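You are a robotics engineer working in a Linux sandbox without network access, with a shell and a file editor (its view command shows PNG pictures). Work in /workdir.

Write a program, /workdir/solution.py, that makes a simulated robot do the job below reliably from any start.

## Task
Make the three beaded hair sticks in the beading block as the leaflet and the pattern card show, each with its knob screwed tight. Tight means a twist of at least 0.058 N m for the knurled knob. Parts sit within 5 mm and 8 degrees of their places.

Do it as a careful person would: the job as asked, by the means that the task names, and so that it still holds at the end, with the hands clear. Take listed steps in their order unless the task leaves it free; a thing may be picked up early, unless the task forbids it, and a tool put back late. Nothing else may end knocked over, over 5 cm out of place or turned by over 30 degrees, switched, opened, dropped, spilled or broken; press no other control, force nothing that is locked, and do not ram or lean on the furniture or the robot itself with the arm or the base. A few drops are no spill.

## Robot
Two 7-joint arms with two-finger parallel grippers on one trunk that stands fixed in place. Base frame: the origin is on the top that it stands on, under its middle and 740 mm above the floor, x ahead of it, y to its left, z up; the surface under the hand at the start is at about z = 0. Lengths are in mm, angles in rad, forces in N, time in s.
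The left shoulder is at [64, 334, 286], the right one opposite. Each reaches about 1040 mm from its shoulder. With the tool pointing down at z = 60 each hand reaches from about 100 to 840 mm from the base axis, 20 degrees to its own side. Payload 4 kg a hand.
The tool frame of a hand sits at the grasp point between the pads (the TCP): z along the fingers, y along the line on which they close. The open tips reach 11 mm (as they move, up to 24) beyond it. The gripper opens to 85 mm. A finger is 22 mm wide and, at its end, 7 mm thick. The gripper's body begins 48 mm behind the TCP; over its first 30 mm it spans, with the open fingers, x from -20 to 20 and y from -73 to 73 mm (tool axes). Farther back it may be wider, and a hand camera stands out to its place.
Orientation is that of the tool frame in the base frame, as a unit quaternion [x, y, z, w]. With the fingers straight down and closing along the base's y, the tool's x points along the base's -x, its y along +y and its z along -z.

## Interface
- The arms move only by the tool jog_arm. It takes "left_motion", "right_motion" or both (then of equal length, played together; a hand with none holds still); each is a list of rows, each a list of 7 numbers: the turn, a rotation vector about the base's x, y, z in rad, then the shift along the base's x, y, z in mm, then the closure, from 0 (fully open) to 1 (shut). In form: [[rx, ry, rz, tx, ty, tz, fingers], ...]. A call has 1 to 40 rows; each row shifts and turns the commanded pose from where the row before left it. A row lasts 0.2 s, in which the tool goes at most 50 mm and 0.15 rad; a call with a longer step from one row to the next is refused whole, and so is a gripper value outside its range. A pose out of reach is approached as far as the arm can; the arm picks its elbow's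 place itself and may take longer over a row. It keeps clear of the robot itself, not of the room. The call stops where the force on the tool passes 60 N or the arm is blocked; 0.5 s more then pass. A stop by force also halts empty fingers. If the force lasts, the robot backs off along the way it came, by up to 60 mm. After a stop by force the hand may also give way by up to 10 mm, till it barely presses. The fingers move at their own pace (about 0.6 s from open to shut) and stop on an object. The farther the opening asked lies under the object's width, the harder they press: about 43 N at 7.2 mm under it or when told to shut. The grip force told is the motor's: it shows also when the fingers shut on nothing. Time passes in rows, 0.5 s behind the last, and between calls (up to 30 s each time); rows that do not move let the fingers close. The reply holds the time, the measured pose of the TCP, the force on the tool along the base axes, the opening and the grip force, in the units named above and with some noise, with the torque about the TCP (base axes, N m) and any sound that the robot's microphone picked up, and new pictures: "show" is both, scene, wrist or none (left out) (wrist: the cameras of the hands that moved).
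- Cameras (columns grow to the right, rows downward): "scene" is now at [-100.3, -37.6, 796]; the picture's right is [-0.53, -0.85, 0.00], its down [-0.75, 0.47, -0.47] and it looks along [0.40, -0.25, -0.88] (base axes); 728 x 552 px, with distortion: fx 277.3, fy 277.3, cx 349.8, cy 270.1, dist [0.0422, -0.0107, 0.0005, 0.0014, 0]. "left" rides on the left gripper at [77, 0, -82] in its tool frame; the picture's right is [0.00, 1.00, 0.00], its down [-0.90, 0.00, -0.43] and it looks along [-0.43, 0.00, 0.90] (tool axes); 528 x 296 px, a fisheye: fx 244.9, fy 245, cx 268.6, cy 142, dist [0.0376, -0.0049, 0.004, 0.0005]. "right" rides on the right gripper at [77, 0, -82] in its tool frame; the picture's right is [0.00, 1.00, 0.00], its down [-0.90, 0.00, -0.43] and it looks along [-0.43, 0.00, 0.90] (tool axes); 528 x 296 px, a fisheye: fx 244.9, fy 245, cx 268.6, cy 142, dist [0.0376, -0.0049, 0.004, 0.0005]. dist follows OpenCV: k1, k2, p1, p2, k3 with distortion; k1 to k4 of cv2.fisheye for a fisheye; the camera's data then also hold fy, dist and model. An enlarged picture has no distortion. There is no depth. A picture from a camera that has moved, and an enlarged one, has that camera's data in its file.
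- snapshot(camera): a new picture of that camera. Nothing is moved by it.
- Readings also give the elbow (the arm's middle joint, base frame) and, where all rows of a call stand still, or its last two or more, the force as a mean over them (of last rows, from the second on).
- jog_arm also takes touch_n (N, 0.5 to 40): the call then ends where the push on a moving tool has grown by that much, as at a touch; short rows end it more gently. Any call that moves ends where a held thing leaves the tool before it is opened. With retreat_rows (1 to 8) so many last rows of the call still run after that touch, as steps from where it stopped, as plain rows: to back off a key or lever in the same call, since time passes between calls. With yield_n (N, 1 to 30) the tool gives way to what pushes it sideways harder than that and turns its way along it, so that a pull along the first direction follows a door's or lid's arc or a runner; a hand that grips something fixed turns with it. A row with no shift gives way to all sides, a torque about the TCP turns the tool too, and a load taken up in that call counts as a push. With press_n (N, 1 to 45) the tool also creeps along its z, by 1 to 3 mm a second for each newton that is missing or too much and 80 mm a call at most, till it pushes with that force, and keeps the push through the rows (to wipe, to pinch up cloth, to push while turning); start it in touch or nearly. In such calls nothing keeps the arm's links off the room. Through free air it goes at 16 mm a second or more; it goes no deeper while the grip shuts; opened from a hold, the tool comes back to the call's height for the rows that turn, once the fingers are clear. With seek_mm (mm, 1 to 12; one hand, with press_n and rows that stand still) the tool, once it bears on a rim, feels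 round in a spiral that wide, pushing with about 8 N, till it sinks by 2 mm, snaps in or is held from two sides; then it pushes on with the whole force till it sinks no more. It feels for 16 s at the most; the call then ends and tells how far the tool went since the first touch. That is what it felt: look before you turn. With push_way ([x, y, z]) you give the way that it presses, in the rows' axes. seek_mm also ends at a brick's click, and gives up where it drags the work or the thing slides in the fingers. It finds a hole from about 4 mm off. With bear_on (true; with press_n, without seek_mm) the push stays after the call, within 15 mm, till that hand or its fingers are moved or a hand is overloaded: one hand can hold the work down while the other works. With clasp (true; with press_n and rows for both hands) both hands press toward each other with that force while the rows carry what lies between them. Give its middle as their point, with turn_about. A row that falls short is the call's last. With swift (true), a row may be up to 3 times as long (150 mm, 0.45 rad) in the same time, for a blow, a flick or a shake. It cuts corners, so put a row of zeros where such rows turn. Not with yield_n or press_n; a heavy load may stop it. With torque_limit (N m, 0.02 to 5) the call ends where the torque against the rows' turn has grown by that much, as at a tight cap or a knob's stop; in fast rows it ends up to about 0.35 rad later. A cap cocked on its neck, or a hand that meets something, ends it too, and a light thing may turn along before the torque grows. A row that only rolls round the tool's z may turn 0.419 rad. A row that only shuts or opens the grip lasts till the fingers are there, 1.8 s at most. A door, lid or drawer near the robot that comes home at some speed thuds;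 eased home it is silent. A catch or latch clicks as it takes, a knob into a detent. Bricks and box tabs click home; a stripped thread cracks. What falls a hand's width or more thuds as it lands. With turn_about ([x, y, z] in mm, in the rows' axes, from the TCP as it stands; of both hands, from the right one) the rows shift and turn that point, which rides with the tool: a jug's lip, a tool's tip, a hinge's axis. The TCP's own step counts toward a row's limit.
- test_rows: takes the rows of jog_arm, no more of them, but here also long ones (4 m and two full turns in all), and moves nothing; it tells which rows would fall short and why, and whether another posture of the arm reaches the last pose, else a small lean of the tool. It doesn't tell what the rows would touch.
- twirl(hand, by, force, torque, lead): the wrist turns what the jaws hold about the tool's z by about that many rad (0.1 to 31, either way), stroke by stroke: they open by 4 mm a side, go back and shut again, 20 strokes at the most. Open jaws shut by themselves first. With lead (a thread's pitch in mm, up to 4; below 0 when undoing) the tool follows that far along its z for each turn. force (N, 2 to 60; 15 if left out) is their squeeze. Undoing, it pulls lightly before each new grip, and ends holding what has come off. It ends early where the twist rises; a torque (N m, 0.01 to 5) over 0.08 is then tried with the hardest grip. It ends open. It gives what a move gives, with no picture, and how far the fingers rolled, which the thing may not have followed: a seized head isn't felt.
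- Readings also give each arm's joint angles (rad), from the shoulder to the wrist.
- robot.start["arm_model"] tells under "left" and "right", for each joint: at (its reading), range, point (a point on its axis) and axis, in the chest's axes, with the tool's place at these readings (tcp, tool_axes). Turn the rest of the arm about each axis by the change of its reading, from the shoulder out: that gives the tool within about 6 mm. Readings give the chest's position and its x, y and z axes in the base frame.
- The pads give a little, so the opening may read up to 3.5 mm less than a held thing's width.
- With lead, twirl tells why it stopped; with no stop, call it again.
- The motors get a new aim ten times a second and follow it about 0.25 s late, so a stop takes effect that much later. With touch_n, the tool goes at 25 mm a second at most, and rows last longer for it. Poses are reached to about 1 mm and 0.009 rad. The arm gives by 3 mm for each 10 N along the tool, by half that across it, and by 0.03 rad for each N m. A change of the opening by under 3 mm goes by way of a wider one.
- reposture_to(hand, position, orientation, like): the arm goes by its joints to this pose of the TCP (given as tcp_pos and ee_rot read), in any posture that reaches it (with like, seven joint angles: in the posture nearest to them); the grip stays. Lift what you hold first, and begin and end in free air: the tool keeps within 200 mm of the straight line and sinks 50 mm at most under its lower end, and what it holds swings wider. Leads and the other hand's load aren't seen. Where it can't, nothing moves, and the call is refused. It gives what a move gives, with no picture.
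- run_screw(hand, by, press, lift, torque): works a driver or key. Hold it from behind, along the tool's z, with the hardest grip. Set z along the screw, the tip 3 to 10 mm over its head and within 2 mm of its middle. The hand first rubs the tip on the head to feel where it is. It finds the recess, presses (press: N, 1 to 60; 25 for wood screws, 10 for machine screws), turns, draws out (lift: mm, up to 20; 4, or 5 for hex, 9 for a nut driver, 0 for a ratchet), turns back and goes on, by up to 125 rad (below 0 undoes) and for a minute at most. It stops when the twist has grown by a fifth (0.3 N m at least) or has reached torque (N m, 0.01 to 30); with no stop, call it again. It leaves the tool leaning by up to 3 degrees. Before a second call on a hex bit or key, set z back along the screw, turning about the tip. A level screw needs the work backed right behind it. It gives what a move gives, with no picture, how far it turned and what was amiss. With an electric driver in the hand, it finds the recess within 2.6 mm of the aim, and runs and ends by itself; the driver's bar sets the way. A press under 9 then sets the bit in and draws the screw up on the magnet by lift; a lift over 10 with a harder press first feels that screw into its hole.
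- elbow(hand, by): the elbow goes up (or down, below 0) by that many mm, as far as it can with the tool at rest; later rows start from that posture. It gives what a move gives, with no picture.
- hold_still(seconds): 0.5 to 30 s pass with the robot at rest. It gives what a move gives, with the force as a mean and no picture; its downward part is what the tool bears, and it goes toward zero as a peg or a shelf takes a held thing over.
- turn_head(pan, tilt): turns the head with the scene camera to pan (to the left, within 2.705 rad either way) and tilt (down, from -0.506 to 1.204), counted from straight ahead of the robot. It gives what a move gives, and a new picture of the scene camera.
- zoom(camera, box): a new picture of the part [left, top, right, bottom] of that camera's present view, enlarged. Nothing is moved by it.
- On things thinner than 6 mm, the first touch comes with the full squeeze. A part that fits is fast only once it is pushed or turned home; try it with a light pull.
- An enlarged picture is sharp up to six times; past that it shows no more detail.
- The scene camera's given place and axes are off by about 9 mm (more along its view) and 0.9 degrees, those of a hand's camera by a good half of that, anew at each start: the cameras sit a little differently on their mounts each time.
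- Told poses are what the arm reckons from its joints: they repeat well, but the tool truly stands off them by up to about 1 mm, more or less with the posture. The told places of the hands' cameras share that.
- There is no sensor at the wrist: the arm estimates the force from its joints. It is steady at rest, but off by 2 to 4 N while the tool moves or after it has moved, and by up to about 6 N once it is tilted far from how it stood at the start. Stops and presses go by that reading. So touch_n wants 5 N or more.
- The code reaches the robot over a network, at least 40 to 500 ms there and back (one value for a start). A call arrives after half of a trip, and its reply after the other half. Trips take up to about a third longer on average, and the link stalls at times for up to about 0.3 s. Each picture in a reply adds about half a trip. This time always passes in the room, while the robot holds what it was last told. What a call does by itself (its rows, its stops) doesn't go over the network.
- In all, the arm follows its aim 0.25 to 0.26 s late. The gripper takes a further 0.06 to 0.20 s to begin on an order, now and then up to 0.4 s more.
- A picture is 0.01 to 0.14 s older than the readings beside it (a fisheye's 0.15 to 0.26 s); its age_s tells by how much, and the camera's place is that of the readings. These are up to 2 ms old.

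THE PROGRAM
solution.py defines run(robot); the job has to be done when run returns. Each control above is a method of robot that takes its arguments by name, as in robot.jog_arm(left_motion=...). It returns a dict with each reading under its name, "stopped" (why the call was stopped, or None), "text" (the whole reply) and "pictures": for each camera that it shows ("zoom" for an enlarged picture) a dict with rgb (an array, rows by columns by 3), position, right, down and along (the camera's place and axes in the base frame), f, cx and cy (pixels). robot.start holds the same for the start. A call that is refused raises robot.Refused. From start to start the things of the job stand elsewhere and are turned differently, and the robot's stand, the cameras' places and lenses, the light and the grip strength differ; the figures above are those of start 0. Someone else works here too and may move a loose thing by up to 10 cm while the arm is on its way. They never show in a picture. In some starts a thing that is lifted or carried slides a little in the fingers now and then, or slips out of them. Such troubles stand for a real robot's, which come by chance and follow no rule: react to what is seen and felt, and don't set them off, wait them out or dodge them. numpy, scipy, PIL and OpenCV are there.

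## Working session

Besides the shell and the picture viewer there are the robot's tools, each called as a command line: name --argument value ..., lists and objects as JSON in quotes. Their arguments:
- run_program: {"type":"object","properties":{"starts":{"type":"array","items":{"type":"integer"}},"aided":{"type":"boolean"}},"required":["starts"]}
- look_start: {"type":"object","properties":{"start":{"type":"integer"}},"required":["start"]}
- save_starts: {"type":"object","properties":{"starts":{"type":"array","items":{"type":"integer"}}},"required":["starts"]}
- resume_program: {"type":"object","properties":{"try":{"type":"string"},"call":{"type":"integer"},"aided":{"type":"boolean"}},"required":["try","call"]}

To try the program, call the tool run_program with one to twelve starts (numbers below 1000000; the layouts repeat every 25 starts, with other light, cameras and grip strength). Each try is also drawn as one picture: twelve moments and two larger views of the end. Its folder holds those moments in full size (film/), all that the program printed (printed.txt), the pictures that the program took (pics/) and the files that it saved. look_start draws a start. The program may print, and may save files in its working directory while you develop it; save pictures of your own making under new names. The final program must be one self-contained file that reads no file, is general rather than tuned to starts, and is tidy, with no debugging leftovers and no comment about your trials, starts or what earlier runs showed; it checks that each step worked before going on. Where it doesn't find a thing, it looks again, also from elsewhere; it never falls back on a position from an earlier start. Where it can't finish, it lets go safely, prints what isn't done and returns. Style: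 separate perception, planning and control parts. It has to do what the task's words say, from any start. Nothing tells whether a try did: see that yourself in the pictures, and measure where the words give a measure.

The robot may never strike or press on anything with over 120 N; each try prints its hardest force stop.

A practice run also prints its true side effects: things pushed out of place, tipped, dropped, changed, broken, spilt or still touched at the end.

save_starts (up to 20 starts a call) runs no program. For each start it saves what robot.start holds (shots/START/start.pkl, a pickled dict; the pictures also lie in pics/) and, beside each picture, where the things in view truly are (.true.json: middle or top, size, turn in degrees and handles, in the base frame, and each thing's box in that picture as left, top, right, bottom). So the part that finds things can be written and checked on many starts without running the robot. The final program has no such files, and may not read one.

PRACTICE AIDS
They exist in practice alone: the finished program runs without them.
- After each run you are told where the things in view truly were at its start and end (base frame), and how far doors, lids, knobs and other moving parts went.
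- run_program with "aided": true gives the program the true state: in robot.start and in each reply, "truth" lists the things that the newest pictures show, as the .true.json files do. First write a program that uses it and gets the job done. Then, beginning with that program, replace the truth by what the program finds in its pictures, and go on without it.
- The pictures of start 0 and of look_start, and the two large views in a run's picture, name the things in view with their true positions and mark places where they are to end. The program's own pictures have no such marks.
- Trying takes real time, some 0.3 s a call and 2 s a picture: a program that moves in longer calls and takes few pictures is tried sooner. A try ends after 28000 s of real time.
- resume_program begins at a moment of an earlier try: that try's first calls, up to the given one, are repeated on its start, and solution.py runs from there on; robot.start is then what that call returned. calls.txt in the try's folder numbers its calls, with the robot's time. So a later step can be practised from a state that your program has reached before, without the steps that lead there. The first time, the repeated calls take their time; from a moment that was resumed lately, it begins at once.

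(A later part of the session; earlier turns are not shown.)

```bash
cd /workdir; for s in 38 40 41; do echo == $s; grep -h "PRECHECK\|LADDER\|twirl\|measure_gap\|resists_pull" runs/031_start$s/log.txt | cut -c1-250 | sed 's/<screw_on<add_knob//; s/cpu= ...//; s/the fingers rolled//'; done
```

```text
== 38
 576 t=1074.4  jog_a r [10, 7] [355.3 -41.4 197.5] o=13.3 g=23 F=[ 0.9  0.7 -4.2] STOP stopped in row 6 (right hand): the force on the tool changed feel_to<resists_pull<start
 577 t=1075.6  jog_a r [1] [355.1 -41.3 195.8] o=13.3 g=23 F=[ 0.7 -0.6 -0.1] glide<resists_pull<start
 596 t=1110.2  twirl r [1, 60, 0.07540000000000001, 0.7] [360.9 -43.6 195.1] o=21.3 g=0 F=[-0.1  2.7 -1. ] | fingers rolled: 0.995 twirl<withstands<run_down
      * PRECHECK (must be False) False
 613 t=1214.7  twirl r [3.5, 60, 0.07540000000000001, 0.7] [360.6 -43.2 193.8] o=21.3 g=0 F=[ 0.8 -0.3 -1.6] STOP the twist at the wrist rose to the torque asked for | fingers rolled: 0.297 twirl<withstands<tighten<tighten
 614 t=1227.3  twirl r [1, 60, 0.07540000000000001, 0.7] [360.6 -42.9 193.8] o=21.3 g=0 F=[-0.9 -0.4 -1.8] STOP the twist at the wrist rose to the torque asked for | fingers rolled: 0.035 twirl<withstands<tighten<tighten
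      * measure_gap (np.float64(0.0), array([361.2, -44.1, 173.1]), 'TRUE hexagon bead [361.3 -43.1 160. ] tilt 3 yaw -3.0')
 705 t=1404.8  jog_a r [10, 7] [429.1 -40.2 199.7] o=13.5 g=22 F=[ 0.8 -0.5 -0.8] STOP stopped in row 7 (right hand): the force on the tool changed feel_to<resists_pull<start
 706 t=1406.0  jog_a r [1] [429.1 -40.1 196.8] o=13.5 g=22 F=[ 0.9 -0.9  5.4] glide<resists_pull<start
 733 t=1542.0  twirl r [3.5, 60, 0.07540000000000001, 0.7] [435.8 -38.7 194.4] o=20.3 g=0 F=[ 0.2 -0.6 -0.9] STOP the twist at the wrist rose to the torque asked for | fingers rolled: 0.489 twirl<withstands<tighten<tighten
 734 t=1554.6  twirl r [1, 60, 0.07540000000000001, 0.7] [436.3 -38.6 194.2] o=21.6 g=0 F=[ 1.3  0.8 -1. ] STOP the twist at the wrist rose to the torque asked for | fingers rolled: 0.035 twirl<withstands<tighten<tighten
      * measure_gap (np.float64(-0.3), array([436. , -39.5, 172.2]), 'TRUE disc bead [435.6 -41.  162. ] tilt 3 yaw -20.0')
== 40
 624 t= 995.6  jog_a r [10, 7] [354.6 -39.  198.3] o=13.3 g=26 F=[ 2.3 -2.  -1.2] STOP stopped in row 7 (right hand): the force on the tool changed feel_to<resists_pull<start
 625 t= 996.6  jog_a r [1] [354.5 -39.7 196.3] o=13.3 g=26 F=[ 2.2 -0.9  4.3] glide<resists_pull<start
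 642 t=1022.7  twirl r [1, 60, 0.07540000000000001, 0.7] [359.1 -38.9 194.8] o=21.4 g=0 F=[ 1.5 -1.4  0. ] | fingers rolled: 0.995 twirl<withstands<run_down
      * PRECHECK (must be False) False
 660 t=1124.0  twirl r [3.5, 60, 0.07540000000000001, 0.7] [358.9 -39.7 194.7] o=21.1 g=0 F=[ 2.1 -2.  -1.1] STOP the twist at the wrist rose to the torque asked for | fingers rolled: 0.733 twirl<withstands<tighten<tighten
 661 t=1136.6  twirl r [1, 60, 0.07540000000000001, 0.7] [358.9 -39.2 194.6] o=21.1 g=0 F=[ 1.6 -1.9 -0.9] STOP the twist at the wrist rose to the torque asked for | fingers rolled: 0.035 twirl<withstands<tighten<tighten
      * measure_gap (np.float64(-0.3), array([359. , -40. , 175.1]), 'TRUE hexagon bead [357.8 -39.6 161. ] tilt 1 yaw -64.0')
 717 t=1237.0  jog_a r [10, 7] [429.6 -40.4 199.3] o=13.7 g=26 F=[ 3.8 -1.7 -1.3] STOP stopped in row 8 (right hand): the force on the tool changed feel_to<resists_pull<start
 718 t=1238.0  jog_a r [1] [429.5 -39.9 196.8] o=13.7 g=26 F=[ 0.9 -4.1  4.4] glide<resists_pull<start
 742 t=1360.5  twirl r [3.5, 60, 0.07540000000000001, 0.7] [434.2 -40.1 194.3] o=19.9 g=0 F=[ 1.7 -2.1  0. ] STOP the twist at the wrist rose to the torque asked for | fingers rolled: 0.663 twirl<withstands<tighten<tighten
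 743 t=1372.8  twirl r [1, 60, 0.07540000000000001, 0.7] [433.7 -40.  194.2] o=21.1 g=0 F=[ 1.5 -2.7 -0.4] STOP the twist at the wrist rose to the torque asked for | fingers rolled: 0.035 twirl<withstands<tighten<tighten
      * measure_gap (np.float64(-0.8), array([433.5, -38.6, 173.4]), 'TRUE knurled knob [433.5 -40.3 175. ] tilt 1 yaw -116.0')
 792 t=1465.9  jog_a r [10, 7] [503.9 -40.6 199. ] o=13.7 g=26 F=[ 2.7 -1.5 -2.2] STOP stopped in row 9 (right hand): the force on the tool changed feel_to<resists_pull<start
 793 t=1466.9  jog_a r [1] [504.1 -40.1 196.2] o=13.7 g=26 F=[ 1.3 -2.1  3.2] glide<resists_pull<start
 816 t=1590.0  twirl r [3.5, 60, 0.07540000000000001, 0.7] [507.8 -38.2 194.4] o=21.1 g=0 F=[ 0.7 -1.7 -1.4] STOP the twist at the wrist rose to the torque asked for | fingers rolled: 0.541 twirl<withstands<tighten<tighten
 817 t=1602.6  twirl r [1, 60, 0.07540000000000001, 0.7] [508.  -38.5 194.2] o=21.1 g=0 F=[ 0.6 -0.8 -1.3] STOP the twist at the wrist rose to the torque asked for | fingers rolled: 0.035 twirl<withstands<tighten<tighten
      * measure_gap (np.float64(1.5), array([508.3, -36.9, 173.7]), 'TRUE barrel bead [507.7 -38.2 160. ] tilt 1 yaw -57.0')
== 41
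 603 t= 812.4  jog_a r [10, 7] [354.9 -38.7 197.9] o=13.3 g=41 F=[ 0.6  1.2 -0.2] STOP stopped in row 6 (right hand): the force on the tool changed feel_to<resists_pull<start
 604 t= 813.2  jog_a r [1] [354.9 -38.5 196.3] o=13.3 g=41 F=[0.3 1.8 2.9] glide<resists_pull<start
 613 t= 827.6  twirl r [1, 60, 0.07540000000000001, 0.7] [355.7 -37.7 194.8] o=20.0 g=0 F=[0.2 0.2 1.2] | fingers rolled: 0.995 twirl<withstands<run_down
      * PRECHECK (must be False) False
 630 t= 921.7  twirl r [3.5, 60, 0.07540000000000001, 0.7] [355.4 -39.7 194.4] o=21.6 g=0 F=[0.5 1.6 0.5] STOP the twist at the wrist rose to the torque asked for | fingers rolled: 0.035 twirl<withstands<tighten<tighten
 631 t= 934.1  twirl r [1, 60, 0.07540000000000001, 0.7] [355.4 -39.9 194.3] o=21.6 g=0 F=[0.1 0.6 0.4] STOP the twist at the wrist rose to the torque asked for | fingers rolled: 0.035 twirl<withstands<tighten<tighten
 632 t= 946.5  twirl r [1.5, 60, 0.09, 0.7] [355.3 -39.9 194.2] o=21.6 g=0 F=[-0.2  0.6  1.4] STOP the twist at the wrist rose to the torque asked for | fingers rolled: 0.035 twirl<tighten
      * LADDER 0.09 the twist at the wrist rose to the torque asked for
 633 t= 958.7  twirl r [1.5, 60, 0.105, 0.7] [355.3 -40.1 194. ] o=21.3 g=0 F=[-1.7  1.9  0.9] STOP the twist at the wrist rose to the torque asked for | fingers rolled: 0.035 twirl<tighten
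      * LADDER 0.105 the twist at the wrist rose to the torque asked for
      * measure_gap (np.float64(-0.1), array([355.5, -39.9, 175.7]), 'TRUE knurled knob [355.  -39.6 176. ] tilt 0 yaw 164.0')
 681 t=1039.5  jog_a r [10, 7] [430.5 -39.7 198.7] o=13.3 g=41 F=[ 0.1  2.4 -0.9] STOP stopped in row 7 (right hand): the force on the tool changed feel_to<resists_pull<start
 682 t=1040.2  jog_a r [1] [430.8 -39.2 195.8] o=13.3 g=42 F=[-1.9  2.2  4.8] glide<resists_pull<start
 700 t=1151.9  twirl r [3.5, 60, 0.07540000000000001, 0.7] [431.8 -35.9 194.4] o=21.3 g=0 F=[-0.7  2.  -0.1] STOP the twist at the wrist rose to the torque asked for | fingers rolled: 0.314 twirl<withstands<tighten<tighten
 701 t=1164.2  twirl r [1, 60, 0.07540000000000001, 0.7] [431.9 -36.1 194.2] o=20.8 g=0 F=[-0.9  1.8  1.3] STOP the twist at the wrist rose to the torque asked for | fingers rolled: 0.017 twirl<withstands<tighten<tighten
      * measure_gap (np.float64(-1.4), array([431.9, -35.6, 174.8]), 'TRUE knurled knob [430.6 -37.5 177. ] tilt 1 yaw 36.0')
 748 t=1245.7  jog_a r [10, 7] [505.3 -39.7 199.6] o=13.3 g=41 F=[ 1.4  1.8 -1.8] STOP stopped in row 8 (right hand): the force on the tool changed feel_to<resists_pull<start
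 749 t=1246.5  jog_a r [1] [505.1 -38.8 196.5] o=13.3 g=41 F=[-0.6 -0.1  3.6] glide<resists_pull<start
 766 t=1356.7  twirl r [3.5, 60, 0.07540000000000001, 0.7] [505.9 -36.9 194.6] o=20.0 g=0 F=[0.5 0.7 0.5] STOP the twist at the wrist rose to the torque asked for | fingers rolled: 0.314 twirl<withstands<tighten<tighten
 767 t=1368.5  twirl r [1, 60, 0.07540000000000001, 0.7] [505.9 -36.9 194.5] o=20.0 g=0 F=[0.6 1.8 0.4] STOP the twist at the wrist rose to the torque asked for | fingers rolled: 0.035 twirl<withstands<tighten<tighten
      * measure_gap (np.float64(-0.1), array([506.7, -35.3, 174. ]), 'TRUE barrel bead [505.6 -37.5 163. ] tilt 1 yaw 113.0')
```

```bash
cd /workdir; ls; ls dev dev/src runs | head -120; wc -l dev/src/*.py
```

```text
dev
pics
runs
shots
solution.py
start0
dev:
base.py
bench0.pkl
bench1.pkl
bench10.pkl
bench11.pkl
bench2.pkl
bench3.pkl
bench4.pkl
bench5.pkl
bench6.pkl
bench7.pkl
bench8.pkl
bench9.pkl
cal12.pkl
cal16.pkl
cal17.pkl
cal6.pkl
cam.py
dist.png
e1.py
e10.py
e11.py
e12.py
e13.py
e14.py
e15.py
e2.py
e3.py
e4.py
e5.py
e6.py
e6b.py
e7.py
e8.py
e9.py
e_a.txt
e_b.txt
feas_a.txt
feas_b.txt
kin.py
kinlib.py
leaf.png
lib.py
m.png
m1.png
m2.png
map2.txt
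map5.txt
mk.sh
mock.py
mock_a.txt
mock_b.txt
mock_l.py
mont.py
o1.txt
pp.py
sol_030.py
src
start0.py
t1.py
t2.py
t3.py
t4.py
t5.py
t6.py
t7.py
t8.py
t9.py
t_b.py
t_c.py
t_cal.py
t_cal2.py
t_col.py
t_edge.py
t_feas.py
t_g.py
t_gap.py
t_hand.py
t_held.py
t_hold.py
t_hold2.py
t_k2.py
t_k3.py
t_leaf.py
t_lie.py
t_m.py
t_map.py
t_mount.py
t_push.py
t_rep.py
t_rep2.py
t_s.py
t_sk.py
t_sk2.py
t_st.py
t_sv.py
t_sv2.py
t_tk.py
tmp.py
w_chk.py
w_exp.py
w_log.py
w_stop.py
w_survey.py

dev/src:
00_head.py
10_view.py
11_bench.py
12_parts.py
13_model.py
20_planning.py
21_moves.py
30_control.py
40_survey.py
41_job.py
42_build.py
43_run.py

   222 dev/src/00_head.py
   229 dev/src/10_view.py
   265 dev/src/11_bench.py
   269 dev/src/12_parts.py
    89 dev/src/13_model.py
   257 dev/src/20_planning.py
   268 dev/src/21_moves.py
   263 dev/src/30_control.py
   126 dev/src/40_survey.py
   247 dev/src/41_job.py
   227 dev/src/42_build.py
    57 dev/src/43_run.py
  2519 total
```

```bash
cd /workdir; cat dev/src/00_head.py dev/src/13_model.py dev/src/20_planning.py
```

```text
"""Make three beaded hair sticks in the beading block.

The left hand stands the sticks in the block and holds each one while its knob is screwed
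on; the right hand threads the beads and turns the knobs.  Lengths are in mm, angles in
rad and places in the robot's base frame.  A pose is a 4 x 4 matrix.
"""
import functools
import heapq
import itertools
import math
from dataclasses import dataclass, field

import cv2
import numpy as np
from scipy.optimize import least_squares, minimize
from scipy.spatial.transform import Rotation


class Trouble(Exception):
    """A step did not work."""


# ======================================================================================
# Geometry
# ======================================================================================

UP = np.array([0.0, 0.0, 1.0])
deg = math.radians
norm = np.linalg.norm
inverse = np.linalg.inv


def unit(vectors):
    return vectors / np.maximum(norm(vectors, axis=-1, keepdims=True), 1e-9)


def wrap(angle, period=2 * math.pi):
    return (angle + period / 2) % period - period / 2


def heading(angle):
    return np.array([math.cos(angle), math.sin(angle), 0.0])


def azimuth(vector):
    return math.atan2(vector[1], vector[0])


def at_height(point, z):
    return np.array([point[0], point[1], z])


def apart(a, b):
    """Distance of two points as seen from above."""
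    return math.hypot(a[0] - b[0], a[1] - b[1])


def frame(place, x=(1.0, 0.0, 0.0), z=UP):
    """The pose at `place` with the given z axis, and its x axis nearest to `x`."""
    z = unit(np.asarray(z, float))
    y = unit(np.cross(z, x))
    result = np.eye(4)
    result[:3] = np.column_stack([np.cross(y, z), y, z, place])
    return result


def moved(pose, shift=(0.0, 0.0, 0.0), turn=(0.0, 0.0, 0.0)):
    """`pose`, shifted and turned about its own origin; both are given in the outer axes."""
    result = pose.copy()
    result[:3, :3] = Rotation.from_rotvec(turn).as_matrix() @ pose[:3, :3]
    result[:3, 3] += shift
    return result


def step_between(start, end):
    """The shift and the turn that take one pose to another."""
    turn = Rotation.from_matrix(end[:3, :3] @ start[:3, :3].T).as_rotvec()
    return end[:3, 3] - start[:3, 3], turn


def carry(pose, points):
    """Points of a pose's own frame in the outer frame."""
    return np.asarray(points, float) @ pose[:3, :3].T + pose[:3, 3]


def tool_pose(place, facing, lean=0.0):
    """Fingers down, camera towards the azimuth `facing`; `lean` swings the fingers that way."""
    side = heading(facing)
    return frame(place, side * math.cos(lean) + UP * math.sin(lean),
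                 side * math.sin(lean) - UP * math.cos(lean))


def between(start, end, shift_step, turn_step):
    """Even steps on the straight way from one pose to another, without the first."""
    shift, turn = step_between(start, end)
    count = max(1, math.ceil(norm(shift) / shift_step), math.ceil(norm(turn) / turn_step))
    return [moved(start, shift * k / count, turn * k / count) for k in range(1, count + 1)]


def backed(pose, distance):
    """A tool pose drawn back along its fingers."""
    return moved(pose, -distance * pose[:3, 2])


def tilt_of(pose):
    return math.acos(min(1.0, max(-1.0, pose[2, 2])))


class Box:
    """A box about a pose, grown all round by `pad`.  With thin sides it is a rod."""

    def __init__(self, pose, half, pad=0.0):
        self.pose, self.half, self.pad = pose, np.asarray(half, float), pad
        extent = np.abs(pose[:3, :3]) @ self.half + pad
        self.low, self.high = pose[:3, 3] - extent, pose[:3, 3] + extent

    @classmethod
    def spanning(cls, pose, low, high, pad=0.0):
        low, high = np.asarray(low, float), np.asarray(high, float)
        return cls(pose @ frame((low + high) / 2), np.abs(high - low) / 2, pad)

    @classmethod
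    def rod(cls, start, end, radius):
        axis = np.subtract(end, start)
        across = np.eye(3)[np.argmin(np.abs(axis))]
        return cls(frame(np.add(start, end) / 2, across, axis), (0, 0, norm(axis) / 2), radius)

    def distance(self, points):
        out = np.abs((points - self.pose[:3, 3]) @ self.pose[:3, :3]) - self.half
        return norm(np.maximum(out, 0), axis=-1) + np.minimum(out.max(axis=-1), 0) - self.pad

    def balls(self, spacing):
        """Rows of x, y, z and radius that fill the box."""
        ticks = [np.linspace(-h, h, math.ceil(2 * h / spacing) + 1) for h in self.half]
        centres = carry(self.pose, list(itertools.product(*ticks)))
        return np.column_stack([centres, np.full(len(centres), self.pad)])


# ======================================================================================
# The kit
# ======================================================================================

class Shape:
    """A turned or faceted body about its z axis, kept as short pieces of its edges.

    `profile` lists (radius, height) from the bottom up.  Each piece has a middle, a span
    and the normals of the two faces that meet in it; a smooth piece shows only where it
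    is on the outline.
    """
    ROUND = 24

    def __init__(self, profile, sides=ROUND, bore=0.0):
        self.sides, self.height = sides, profile[-1][1] - profile[0][1]
        self.radius = max(radius for radius, _ in profile)
        self.is_round = sides == self.ROUND
        self.width = 2 * self.radius * (1 if self.is_round else math.cos(math.pi / sides))
        self.pitch = 2 * math.pi / sides
        self.has_top = not bore
        rings = [self._ring(radius, z, sides) for radius, z in profile]
        bands = [unit(np.cross(np.roll(low, -1, 0) - low, high - low))
                 for low, high in zip(rings, rings[1:])]
        faces = [np.tile(-UP, (sides, 1)), *bands, np.tile(UP, (sides, 1))]
        edges = [(ring, np.roll(ring, -1, 0), below, above, False)
                 for ring, below, above in zip(rings, faces, faces[1:])]
        edges += [(low, high, np.roll(band, 1, 0), band, self.is_round)
                  for low, high, band in zip(rings, rings[1:], bands)]
        for way in (-1, 1) if bore else ():
            rim = self._ring(bore / 2, way * self.height / 2, self.ROUND)
            face = np.tile(way * UP, (self.ROUND, 1))
            edges.append((rim, np.roll(rim, -1, 0), face, face, False))
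        pieces = []
        for start, end, one, other, smooth in edges:
            count = math.ceil(norm(end[0] - start[0]) / 2)
            span = (end - start) / count
            smooth = smooth | (np.sum(one * other, axis=1) > 0.9) & (one is not other)
            pieces += [(start + (k + 0.5) * span, span, one, other, smooth) for k in range(count)]
        self.middles, self.spans, self.one, self.other, self.smooth = (
            np.concatenate(column) for column in zip(*pieces))

    @staticmethod
    def _ring(radius, z, sides):
        angles = (np.arange(sides) + 0.5) * 2 * math.pi / sides
        return np.column_stack([radius * np.cos(angles), radius * np.sin(angles), np.full(sides, z)])

    def edges(self, pose, eye):
        """Middles, spans and weights of the pieces that show from `eye`."""
        sight = (eye - pose[:3, 3]) @ pose[:3, :3] - self.middles
        one, other = (np.einsum("ij,ij->i", sight, normals) > 0 for normals in (self.one, self.other))
        outline = one != other
        shown = outline | (one & ~self.smooth)
        return (carry(pose, self.middles[shown]), self.spans[shown] @ pose[:3, :3].T,
                np.where(outline[shown], 1.0, 0.8))


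def chamfered(radius, height, chamfer):
    half = height / 2
    return [(radius - chamfer, -half), (radius, chamfer - half),
            (radius, half - chamfer), (radius - chamfer, half)]


CUBE = Shape([(9.9, -7), (9.9, 7)], sides=4, bore=5.4)
HEXAGON = Shape([(9, -6), (9, 6)], sides=6, bore=5.4)
BARREL = Shape(chamfered(7.5, 14, 2), bore=5.4)
DISC = Shape(chamfered(9.55, 9, 1.2), bore=5.0)
KNOB = Shape([(7, -7.5), (7, -1.5), (6.7, 2), (6, 4.2), (4.8, 6), (3.1, 7.5)])
KIT = {"red": DISC, "white": DISC, "pink": BARREL, "purple": BARREL, "blue": CUBE,
       "teal": CUBE, "green": HEXAGON, "yellow": HEXAGON, "brass": KNOB}
BEADS_PER_STICK = 4

# A stick, measured along its axis from the middle of its collar.
POINT, COLLAR, TIP = -106.0, 6.0, 62.0
PIN_END = [(1.95, TIP - 1), (1.05, TIP)]
STICK = Shape([(1.2, POINT - 0.5), (3.7, POINT + 15.5), (3.7, -4.5), (5.9, -4.5), (5.9, COLLAR),
               (1.95, COLLAR), *PIN_END])
THREAD_PITCH, THREAD_RUN = 0.7, 4.2
TIGHT = 0.058

BLOCK_SIZE = np.array([220.0, 44.0, 50.0])
HOLE_SPACING, HOLE_WIDTH, HOLE_DEPTH = 75.0, 8.0, 45.0
HOLES = np.array([(k * HOLE_SPACING, 0, BLOCK_SIZE[2]) for k in (-1, 0, 1)])
MAT_SIZE, MAT_HEIGHT, PEG_SPACING = np.array([250.0, 150.0]), 8.0, 50.0
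BOARD_WIDTHS, BOARD_LENGTH = (420, 260), 312


# ---- What is known of the bench ------------------------------------------------------

@dataclass(eq=False)
class Stack:
    """A hole of the block, and what has been built in it."""
    hole: np.ndarray
    wanted: tuple = ()
    standing: bool = False
    beads: int = 0
    capped: bool = False
    tight: bool = False

    @property
    def tip(self):
        return at_height(self.hole, tip_height(self.hole))

    @property
    def bare(self):
        """The length of pin above the beads."""
        return TIP - COLLAR - sum(KIT[colour].height for colour in self.wanted[:self.beads])

    @property
    def seat(self):
        """The height at which the next part comes to rest."""
        return self.tip[2] - self.bare

    def solids(self):
        """The stick is loose in its hole, so these leave room for its lean."""
        collar = self.tip - (TIP - COLLAR) * UP
        top = self.tip + (6 if self.capped else -6) * UP
        return [Box.rod(self.hole, collar, 8), Box.rod(collar, top, 15)] if self.standing else []

    def undone(self):
        """What is still to do here, in words."""
        beads = [f"the {colour} bead is not on" for colour in self.wanted[self.beads:]]
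        return ["it is not in the block"] * (not self.standing) + beads + ["its knob is not tight"] * (not self.tight)


@dataclass
class Bench:
    block: np.ndarray
    stacks: list = field(default_factory=list)
    boards: list = field(default_factory=list)
    mat: Mat = None
    parts: list = field(default_factory=list)
    sticks: list = field(default_factory=list)
    cradle: list = field(default_factory=list)

    SPAN = (-450, 680), (-320, 300)

    def area(self, step):
        return grid(self.block, *self.SPAN, step)

    def pose(self, x, y, z, facing, lean=0):
        """A tool pose in the block's frame, with its angles in degrees."""
        return self.block @ tool_pose((x, y, z), deg(facing), deg(lean))

    def table(self):
        return Box.spanning(self.block, (-1500, -1500, -100), (1500, 1500, 0))

    def tall_things(self, but=None):
        """What can hide a part.  Until both boards are found, all behind the block may be one."""
        half = BLOCK_SIZE * (0.5, 0.5, 0)
        solids = [Box.spanning(self.block, -half, half + BLOCK_SIZE[2] * UP, pad=0.5),
                  Box.spanning(self.block, (-half[0] - 22, -11, 0), (half[0] + 22, 11, 5), pad=2)]
        solids += [board.box() for board in self.boards]
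        if len(self.boards) < 2:
            solids.append(Box.spanning(self.block, (-450, 130, 0), (700, 450, 280)))
        solids += [solid for stack in self.stacks if stack is not but for solid in stack.solids()]
        solids += [stick.box() for stick in self.sticks if stick is not but]
        return solids + ([] if but in self.sticks and self.in_cradle(but) else self.cradle)

    def in_cradle(self, stick):
        return any(box.distance(carry(stick.pose, (0, 0, POINT / 2))) < 0 for box in self.cradle)

    def obstacles(self, but=None):
        """All that a hand keeps clear of, other than the table and the mat."""
        pegs = [Box.rod(peg - 2 * UP, peg + 2 * UP, 2.5) for peg in (self.mat.pegs if self.mat else ())]
        parts = [part.box() for part in self.parts if part is not but and part.is_sure]
        return self.tall_things(but) + pegs + parts

    def note(self, parts):
        """Add the parts that are not known yet."""
        self.parts += [part for part in parts if all(apart(part.place, known.place) > 14 for known in self.parts)]

    def forget(self, part):
        self.parts = [known for known in self.parts if known is not part]


# ======================================================================================
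# Planning
# ======================================================================================

class Arm:
    """The kinematics of an arm whose joints roll and bend in turn."""
    SWIVELS = np.arange(-1.2, 1.21, 0.2)[:, None]

    def __init__(self, start, side):
        model = start["arm_model"][side]
        points = start["chest position"] + np.array([*model["point"], model["tcp"]]) @ start["chest axes"]
        self.shoulder = at_height(points[0], points[1, 2])
        self.lengths = norm(np.diff(points[1::2], axis=0), axis=1)
        roll = np.sign(model["axis"][0][2])
        self.signs = np.array([roll, 1, -roll, 1, -roll, 1, -roll])
        self.range = np.array(model["range"])

    def place(self, joints):
        """The elbows, wrists and tool poses for rows of joint angles."""
        angles = np.atleast_2d(joints) * self.signs
        upper = Rotation.from_euler("ZY", angles[:, :2])
        fore = upper * Rotation.from_euler("ZY", angles[:, 2:4])
        tool = fore * Rotation.from_euler("ZYZ", angles[:, 4:] + (0, 0, math.pi))
        elbows = self.shoulder + upper.apply(self.lengths[0] * UP)
        wrists = elbows + fore.apply(self.lengths[1] * UP)
        poses = np.tile(np.eye(4), (len(angles), 1, 1))
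        poses[:, :3, :3], poses[:, :3, 3] = tool.as_matrix(), wrists + tool.apply(self.lengths[2] * UP)
        return elbows, wrists, poses

    def postures(self, poses):
        """Joint angles along a row of poses, for each swivel of the elbow and both ways of the wrist."""
        upper, fore, hand = self.lengths
        poses = np.repeat(poses, len(self.SWIVELS), axis=0)
        swivels = np.resize(self.SWIVELS, (len(poses), 1))
        reach = poses[:, :3, 3] - hand * poses[:, :3, 2] - self.shoulder
        span, ahead = norm(reach, axis=1, keepdims=True), unit(reach)
        side = unit(np.cross(UP, ahead))
        along = np.minimum((upper ** 2 + span ** 2 - fore ** 2) / (2 * span), upper)
        out = np.cos(swivels) * np.cross(ahead, side) + np.sin(swivels) * side
        elbows = along * ahead + np.sqrt(upper ** 2 - along ** 2) * out
        way = np.where(np.sum(elbows[:, :2] * ahead[:, :2], axis=1) < 0, -1, 1)
        first = np.column_stack([np.arctan2(way * elbows[:, 1], way * elbows[:, 0]),
                                 way * np.arccos(unit(elbows)[:, 2])])
        turned = Rotation.from_euler("ZY", first)
        x, y, z = turned.inv().apply(reach - elbows).T
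        second = np.column_stack([np.arctan2(y, x), np.arctan2(np.hypot(x, y), z)])
        rest = (turned * Rotation.from_euler("ZY", second)).inv().as_matrix() @ poses[:, :3, :3]
        third = np.column_stack([np.arctan2(rest[:, 1, 2], rest[:, 0, 2]), np.arccos(np.clip(rest[:, 2, 2], -1, 1)),
                                 np.arctan2(-rest[:, 2, 1], rest[:, 2, 0])])
        both = [np.hstack([first, second, wrist]) for wrist in (third, third * (1, -1, 1) + (math.pi, 0, math.pi))]
        rows = wrap(np.stack(both, 1) * self.signs).reshape(-1, len(self.SWIVELS), 2, 7)
        for before, row in zip(rows, rows[1:]):
            swapped = np.abs(wrap(row[:, 0, 4] - before[:, 0, 4])) > math.pi / 2
            row[swapped] = row[swapped, ::-1]
        return rows.reshape(len(rows), -1, 7).swapaxes(0, 1)

    def slack(self, joints):
        """How far each joint is from the nearer end of its range."""
        return np.minimum(joints - self.range[:, 0], self.range[:, 1] - joints)

    def column(self):
        """The arm's fixed foot, and the link that turns on top of it."""
        return [Box.rod(at_height(self.shoulder, low), self.shoulder, radius) for low, radius in ((0, 46.5), (200, 52))]

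    def links(self, joints):
        elbows, wrists, _ = self.place(joints)
        return [Box.rod(self.shoulder, elbows[0], 58), Box.rod(elbows[0], wrists[0], 50)]


HEAD_STAND = [Box.rod((0, 0, 0), (0, 0, 30), 52), Box.rod((0, 0, 0), (0, 0, 800), 28),
              Box.spanning(np.eye(4), (-110, -35, 55), (85, 35, 135), pad=6),
              Box.rod((-90, -35, 800), (20, 0, 800), 85)]
CAMERA_MOUNT = frame((77, 0, -82), (0, 1, 0), (-0.43, 0, 0.90))


def finger_reach(opening):
    """How far the fingertips stand beyond the TCP."""
    link = 57.15
    return 24.3 - link + math.sqrt(link ** 2 - (opening / 2 - 5.5) ** 2)


def hand_boxes(tool, opening):
    """The pads, then the fingers' links, the cameras and the body up to the wrist."""
    inner, tip = opening / 2, finger_reach(opening)
    pads = [Box.spanning(tool, (-11, side * inner, low), (11, side * (inner + thick), high))
            for side in (-1, 1) for thick, low, high in ((8, tip - 14, tip), (14, tip - 38, tip - 14))]
    knuckle, joint = np.array([0, 56 + opening / 12, -63 - 0.28 * opening]), np.array([0, inner + 26, tip - 51])
    links = [Box(tool @ frame(side * (knuckle + joint) / 2, z=side * (joint - knuckle)),
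                 (12, 4, norm(joint - knuckle) / 2), pad=3) for side in np.array([(1, -1, 1), (1, 1, 1)])]
    spans = [((-12, -inner - 31, tip - 60), (12, inner + 31, tip - 40)), ((-18, -42, -93), (18, 42, -40)),
             ((-12, -knuckle[1] - 4, -93), (12, knuckle[1] + 4, knuckle[2])),
             ((40, -18, -103), (95, 18, -64)), ((30, -44, -168), (76, 44, -122))]
    return (pads + links + [Box.spanning(tool, low, high, pad=3) for low, high in spans]
            + [Box.rod(*carry(tool, [(0, 0, -112), (0, 0, -310)]), 44)])


@functools.lru_cache(maxsize=None)
def hand_balls(opening):
    return np.vstack([box.balls(15 if box.pad else 7) for box in hand_boxes(np.eye(4), opening)])


AMPLE = 40.0


def least_gap(centres, radii, solids):
    """The least gap between balls and solids, counted up to AMPLE."""
    centres, radii = centres.reshape(-1, 3), np.broadcast_to(radii, centres.shape[:-1]).ravel()
    reach = radii[:, None] + AMPLE
    low, high = (centres - reach).min(0), (centres + reach).max(0)
    return min([AMPLE] + [np.min(solid.distance(centres) - radii) for solid in solids
                          if (solid.high > low).all() and (solid.low < high).all()])


def cheapest_first(options, work_out):
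    """The plans for the options, by their whole cost.  Each option comes with a cost of its own."""
    queue = [(cost, k, option, None) for k, (cost, option) in enumerate(options)]
    heapq.heapify(queue)
    while queue:
        cost, k, option, plan = heapq.heappop(queue)
        if plan is not None:
            yield plan
        elif (plan := work_out(*option)) is not None:
            plan.cost += cost
            heapq.heappush(queue, (plan.cost, k, option, plan))


def seconds(start, end):
    """About how long the joints take from one posture to another."""
    change = np.abs(end - start)
    return 3 * change.max(-1) + 0.3 * change.sum(-1)


@dataclass
class Plan:
    """Tool poses to pass on straight lines, and the arm's posture at each of them."""
    way: list
    joints: np.ndarray
    opening: float
    cost: float
    held: np.ndarray = None


class Planner:
    """Finds postures and routes for one arm.  The fingers may come nearer to `floors` than to `solids`."""
    LEAST_GAP, FAIR_GAP, TRAVEL_GAP = 1.5, 8.0, 15.0

    def __init__(self, arm, joints, solids, floors):
        self.arm, self.joints, self.solids, self.floors = arm, joints, solids, floors

    def hand_gap(self, poses, opening, load=None, floors_only=False):
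        poses, balls = np.reshape(poses, (-1, 4, 4)), hand_balls(round(opening))
        if load is not None:
            balls = np.vstack([balls, load.balls(10)])
        centres = balls[:, :3] @ poses[:, :3, :3].swapaxes(1, 2) + poses[:, None, :3, 3]
        gap = least_gap(centres, balls[:, 3], self.floors) + self.FAIR_GAP - self.LEAST_GAP
        return gap if floors_only else min(gap, least_gap(centres, balls[:, 3], self.solids))

    def arm_gap(self, joints):
        """The gap of the links to the solids, and of the hand to its own upper arm."""
        elbows, wrists, poses = self.arm.place(joints)
        shoulder, parts = self.arm.shoulder, np.linspace(0, 1, 9)[:, None, None]
        links = np.concatenate([shoulder + (0.4 + 0.6 * parts) * (elbows - shoulder),
                                elbows + parts * (wrists - elbows)])
        radii = np.repeat([52, 44], 9)[:, None]
        balls = hand_balls(40)[::5]
        hand = balls[:, :3] @ poses[:, :3, :3].swapaxes(1, 2) + poses[:, None, :3, 3] - shoulder
        upper = unit(elbows - shoulder)[:, None]
        nearest = np.clip(np.sum(hand * upper, axis=2, keepdims=True), 0, self.arm.lengths[0]) * upper
        folded = np.min(norm(hand - nearest, axis=2) - balls[:, 3]) - 56
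        return min(folded, least_gap(links, radii, self.solids + self.floors))

    def tightness(self, gap):
        return 0.15 * max(self.FAIR_GAP - gap, 0) ** 2 + 0.01 * (AMPLE - gap)

    def plan(self, way, opening, held=None):
        """The best postures for a way, or None if the hand or the arm cannot go it."""
        poses, marks = [way[0]], [0]
        for start, end in zip(way, way[1:]):
            poses += between(start, end, 25, 0.2)
            marks.append(len(poses) - 1)
        rows = self.arm.postures(np.array(poses))
        slack = self.arm.slack(rows).min(1)
        jumps = np.abs(np.diff(rows[:, :, 4:], axis=1)).max((1, 2), initial=0)
        usable = np.nonzero((slack.min(1) > 0.025) & (slack[:, 3] > 0.2 * (rows[:, :, 3].min(1) < 1))
                            & (jumps < 0.6))[0]
        if not len(usable) or (gap := self.hand_gap(poses, opening)) < self.LEAST_GAP:
            return None
        costs = (0.25 * seconds(self.joints, rows[:, 0]) + 2.5 * np.repeat(self.arm.SWIVELS ** 2, 2)
                 + 10 * np.maximum(0.15 - slack, 0).sum(1) + 3 * jumps
                 + 5 * np.maximum(0.3 - np.abs(rows[:, :, 5]).min(1), 0)
                 + np.maximum(np.abs(rows[:, :, [4, 6]]).max(1) - (1.5, 2), 0) @ (4, 2))

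        def with_arm(joints):
            arm_gap = self.arm_gap(joints)
            cost = self.tightness(gap) + self.tightness(arm_gap / 3)
            return Plan(way, joints[marks], opening, cost, held) if arm_gap > 6 else None

        return next(cheapest_first([(costs[k], (rows[k],)) for k in usable], with_arm), None)

    def is_straight_on(self, start, end, joints, opening, load):
        """Whether a pose with these joint angles is near enough to go there on a straight line."""
        change = np.abs(joints - self.joints)
        if change[:6].max() > 0.5 or change[6] > 1.1:
            return False
        needed = min(self.FAIR_GAP, self.hand_gap([start, end], opening, load) - 1)
        return self.hand_gap(between(start, end, 15, 0.12), opening, load) >= needed

    def route(self, goal, opening, load):
        """Postures to pass, each reached from the last by turning all joints evenly."""
        def gap_at(joints):
            return min(self.hand_gap(self.arm.place(joints)[2], opening, load), self.arm_gap(joints))

        def is_clear(start, end):
            joints = np.linspace(start, end, math.ceil(np.abs(end - start).max() / 0.04) + 2)
            places = self.arm.place(joints)[2][:, :3, 3]
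            if (Box.rod(places[0], places[-1] + 1e-6, 160).distance(places).max() > 0
                    or places[:, 2].min() < places[[0, -1], 2].min() - 35):
                return False
            ends = [gap_at(joints[k]) - 3 for k in (0, -1)]
            if min(ends) >= self.TRAVEL_GAP:
                return gap_at(joints) >= self.TRAVEL_GAP
            first, middle, last = np.array_split(joints, 3)
            return all(gap_at(part) >= min(self.TRAVEL_GAP, needed)
                       for part, needed in ((first, ends[0]), (middle, np.mean(ends) + 3), (last, ends[1]))
                       if len(part))

        if is_clear(self.joints, goal):
            return [goal]
        nodes = [self.joints, goal, *(joints for joints in self.waypoints(goal) if gap_at(joints) > 25)]
        queue, done = [(0.0, 0.0, [0])], set()
        while queue:
            _, spent, path = heapq.heappop(queue)
            if path[-1] in done or (len(path) > 1 and not is_clear(nodes[path[-2]], nodes[path[-1]])):
                continue
            if path[-1] == 1:
                return [nodes[k] for k in path[1:]]
            done.add(path[-1])
            for k in set(range(len(nodes))) - done if len(path) < 5 else {1}:
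                total = spent + 2 + seconds(nodes[path[-1]], nodes[k])
                heapq.heappush(queue, (total + (k != 1) * (2 + seconds(nodes[k], goal)), total, path + [k]))
        return None

    def waypoints(self, goal):
        """Postures above both ends of a route, and raised ones along it."""
        found = []
        for joints in (self.joints, goal):
            pose = self.arm.place(joints)[2][0]
            for higher in (*(moved(pose, rise * UP) for rise in (70, 150, 260)), backed(pose, 100)):
                postures = self.arm.postures(higher[None])[:, 0]
                found.append(postures[np.argmin(seconds(joints, postures))])
        chance = np.random.default_rng(0)
        for part in np.linspace(0, 1, 28):
            raised = chance.normal((0, -0.3, 0, -0.15, 0, 0, 0), (0.25, 0.2, 0.1, 0.25, 0.3, 0.3, 0.3))
            found.append(self.joints + part * (goal - self.joints) + raised)
        return [joints for joints in found if self.arm.slack(joints).min() > 0.1]
```

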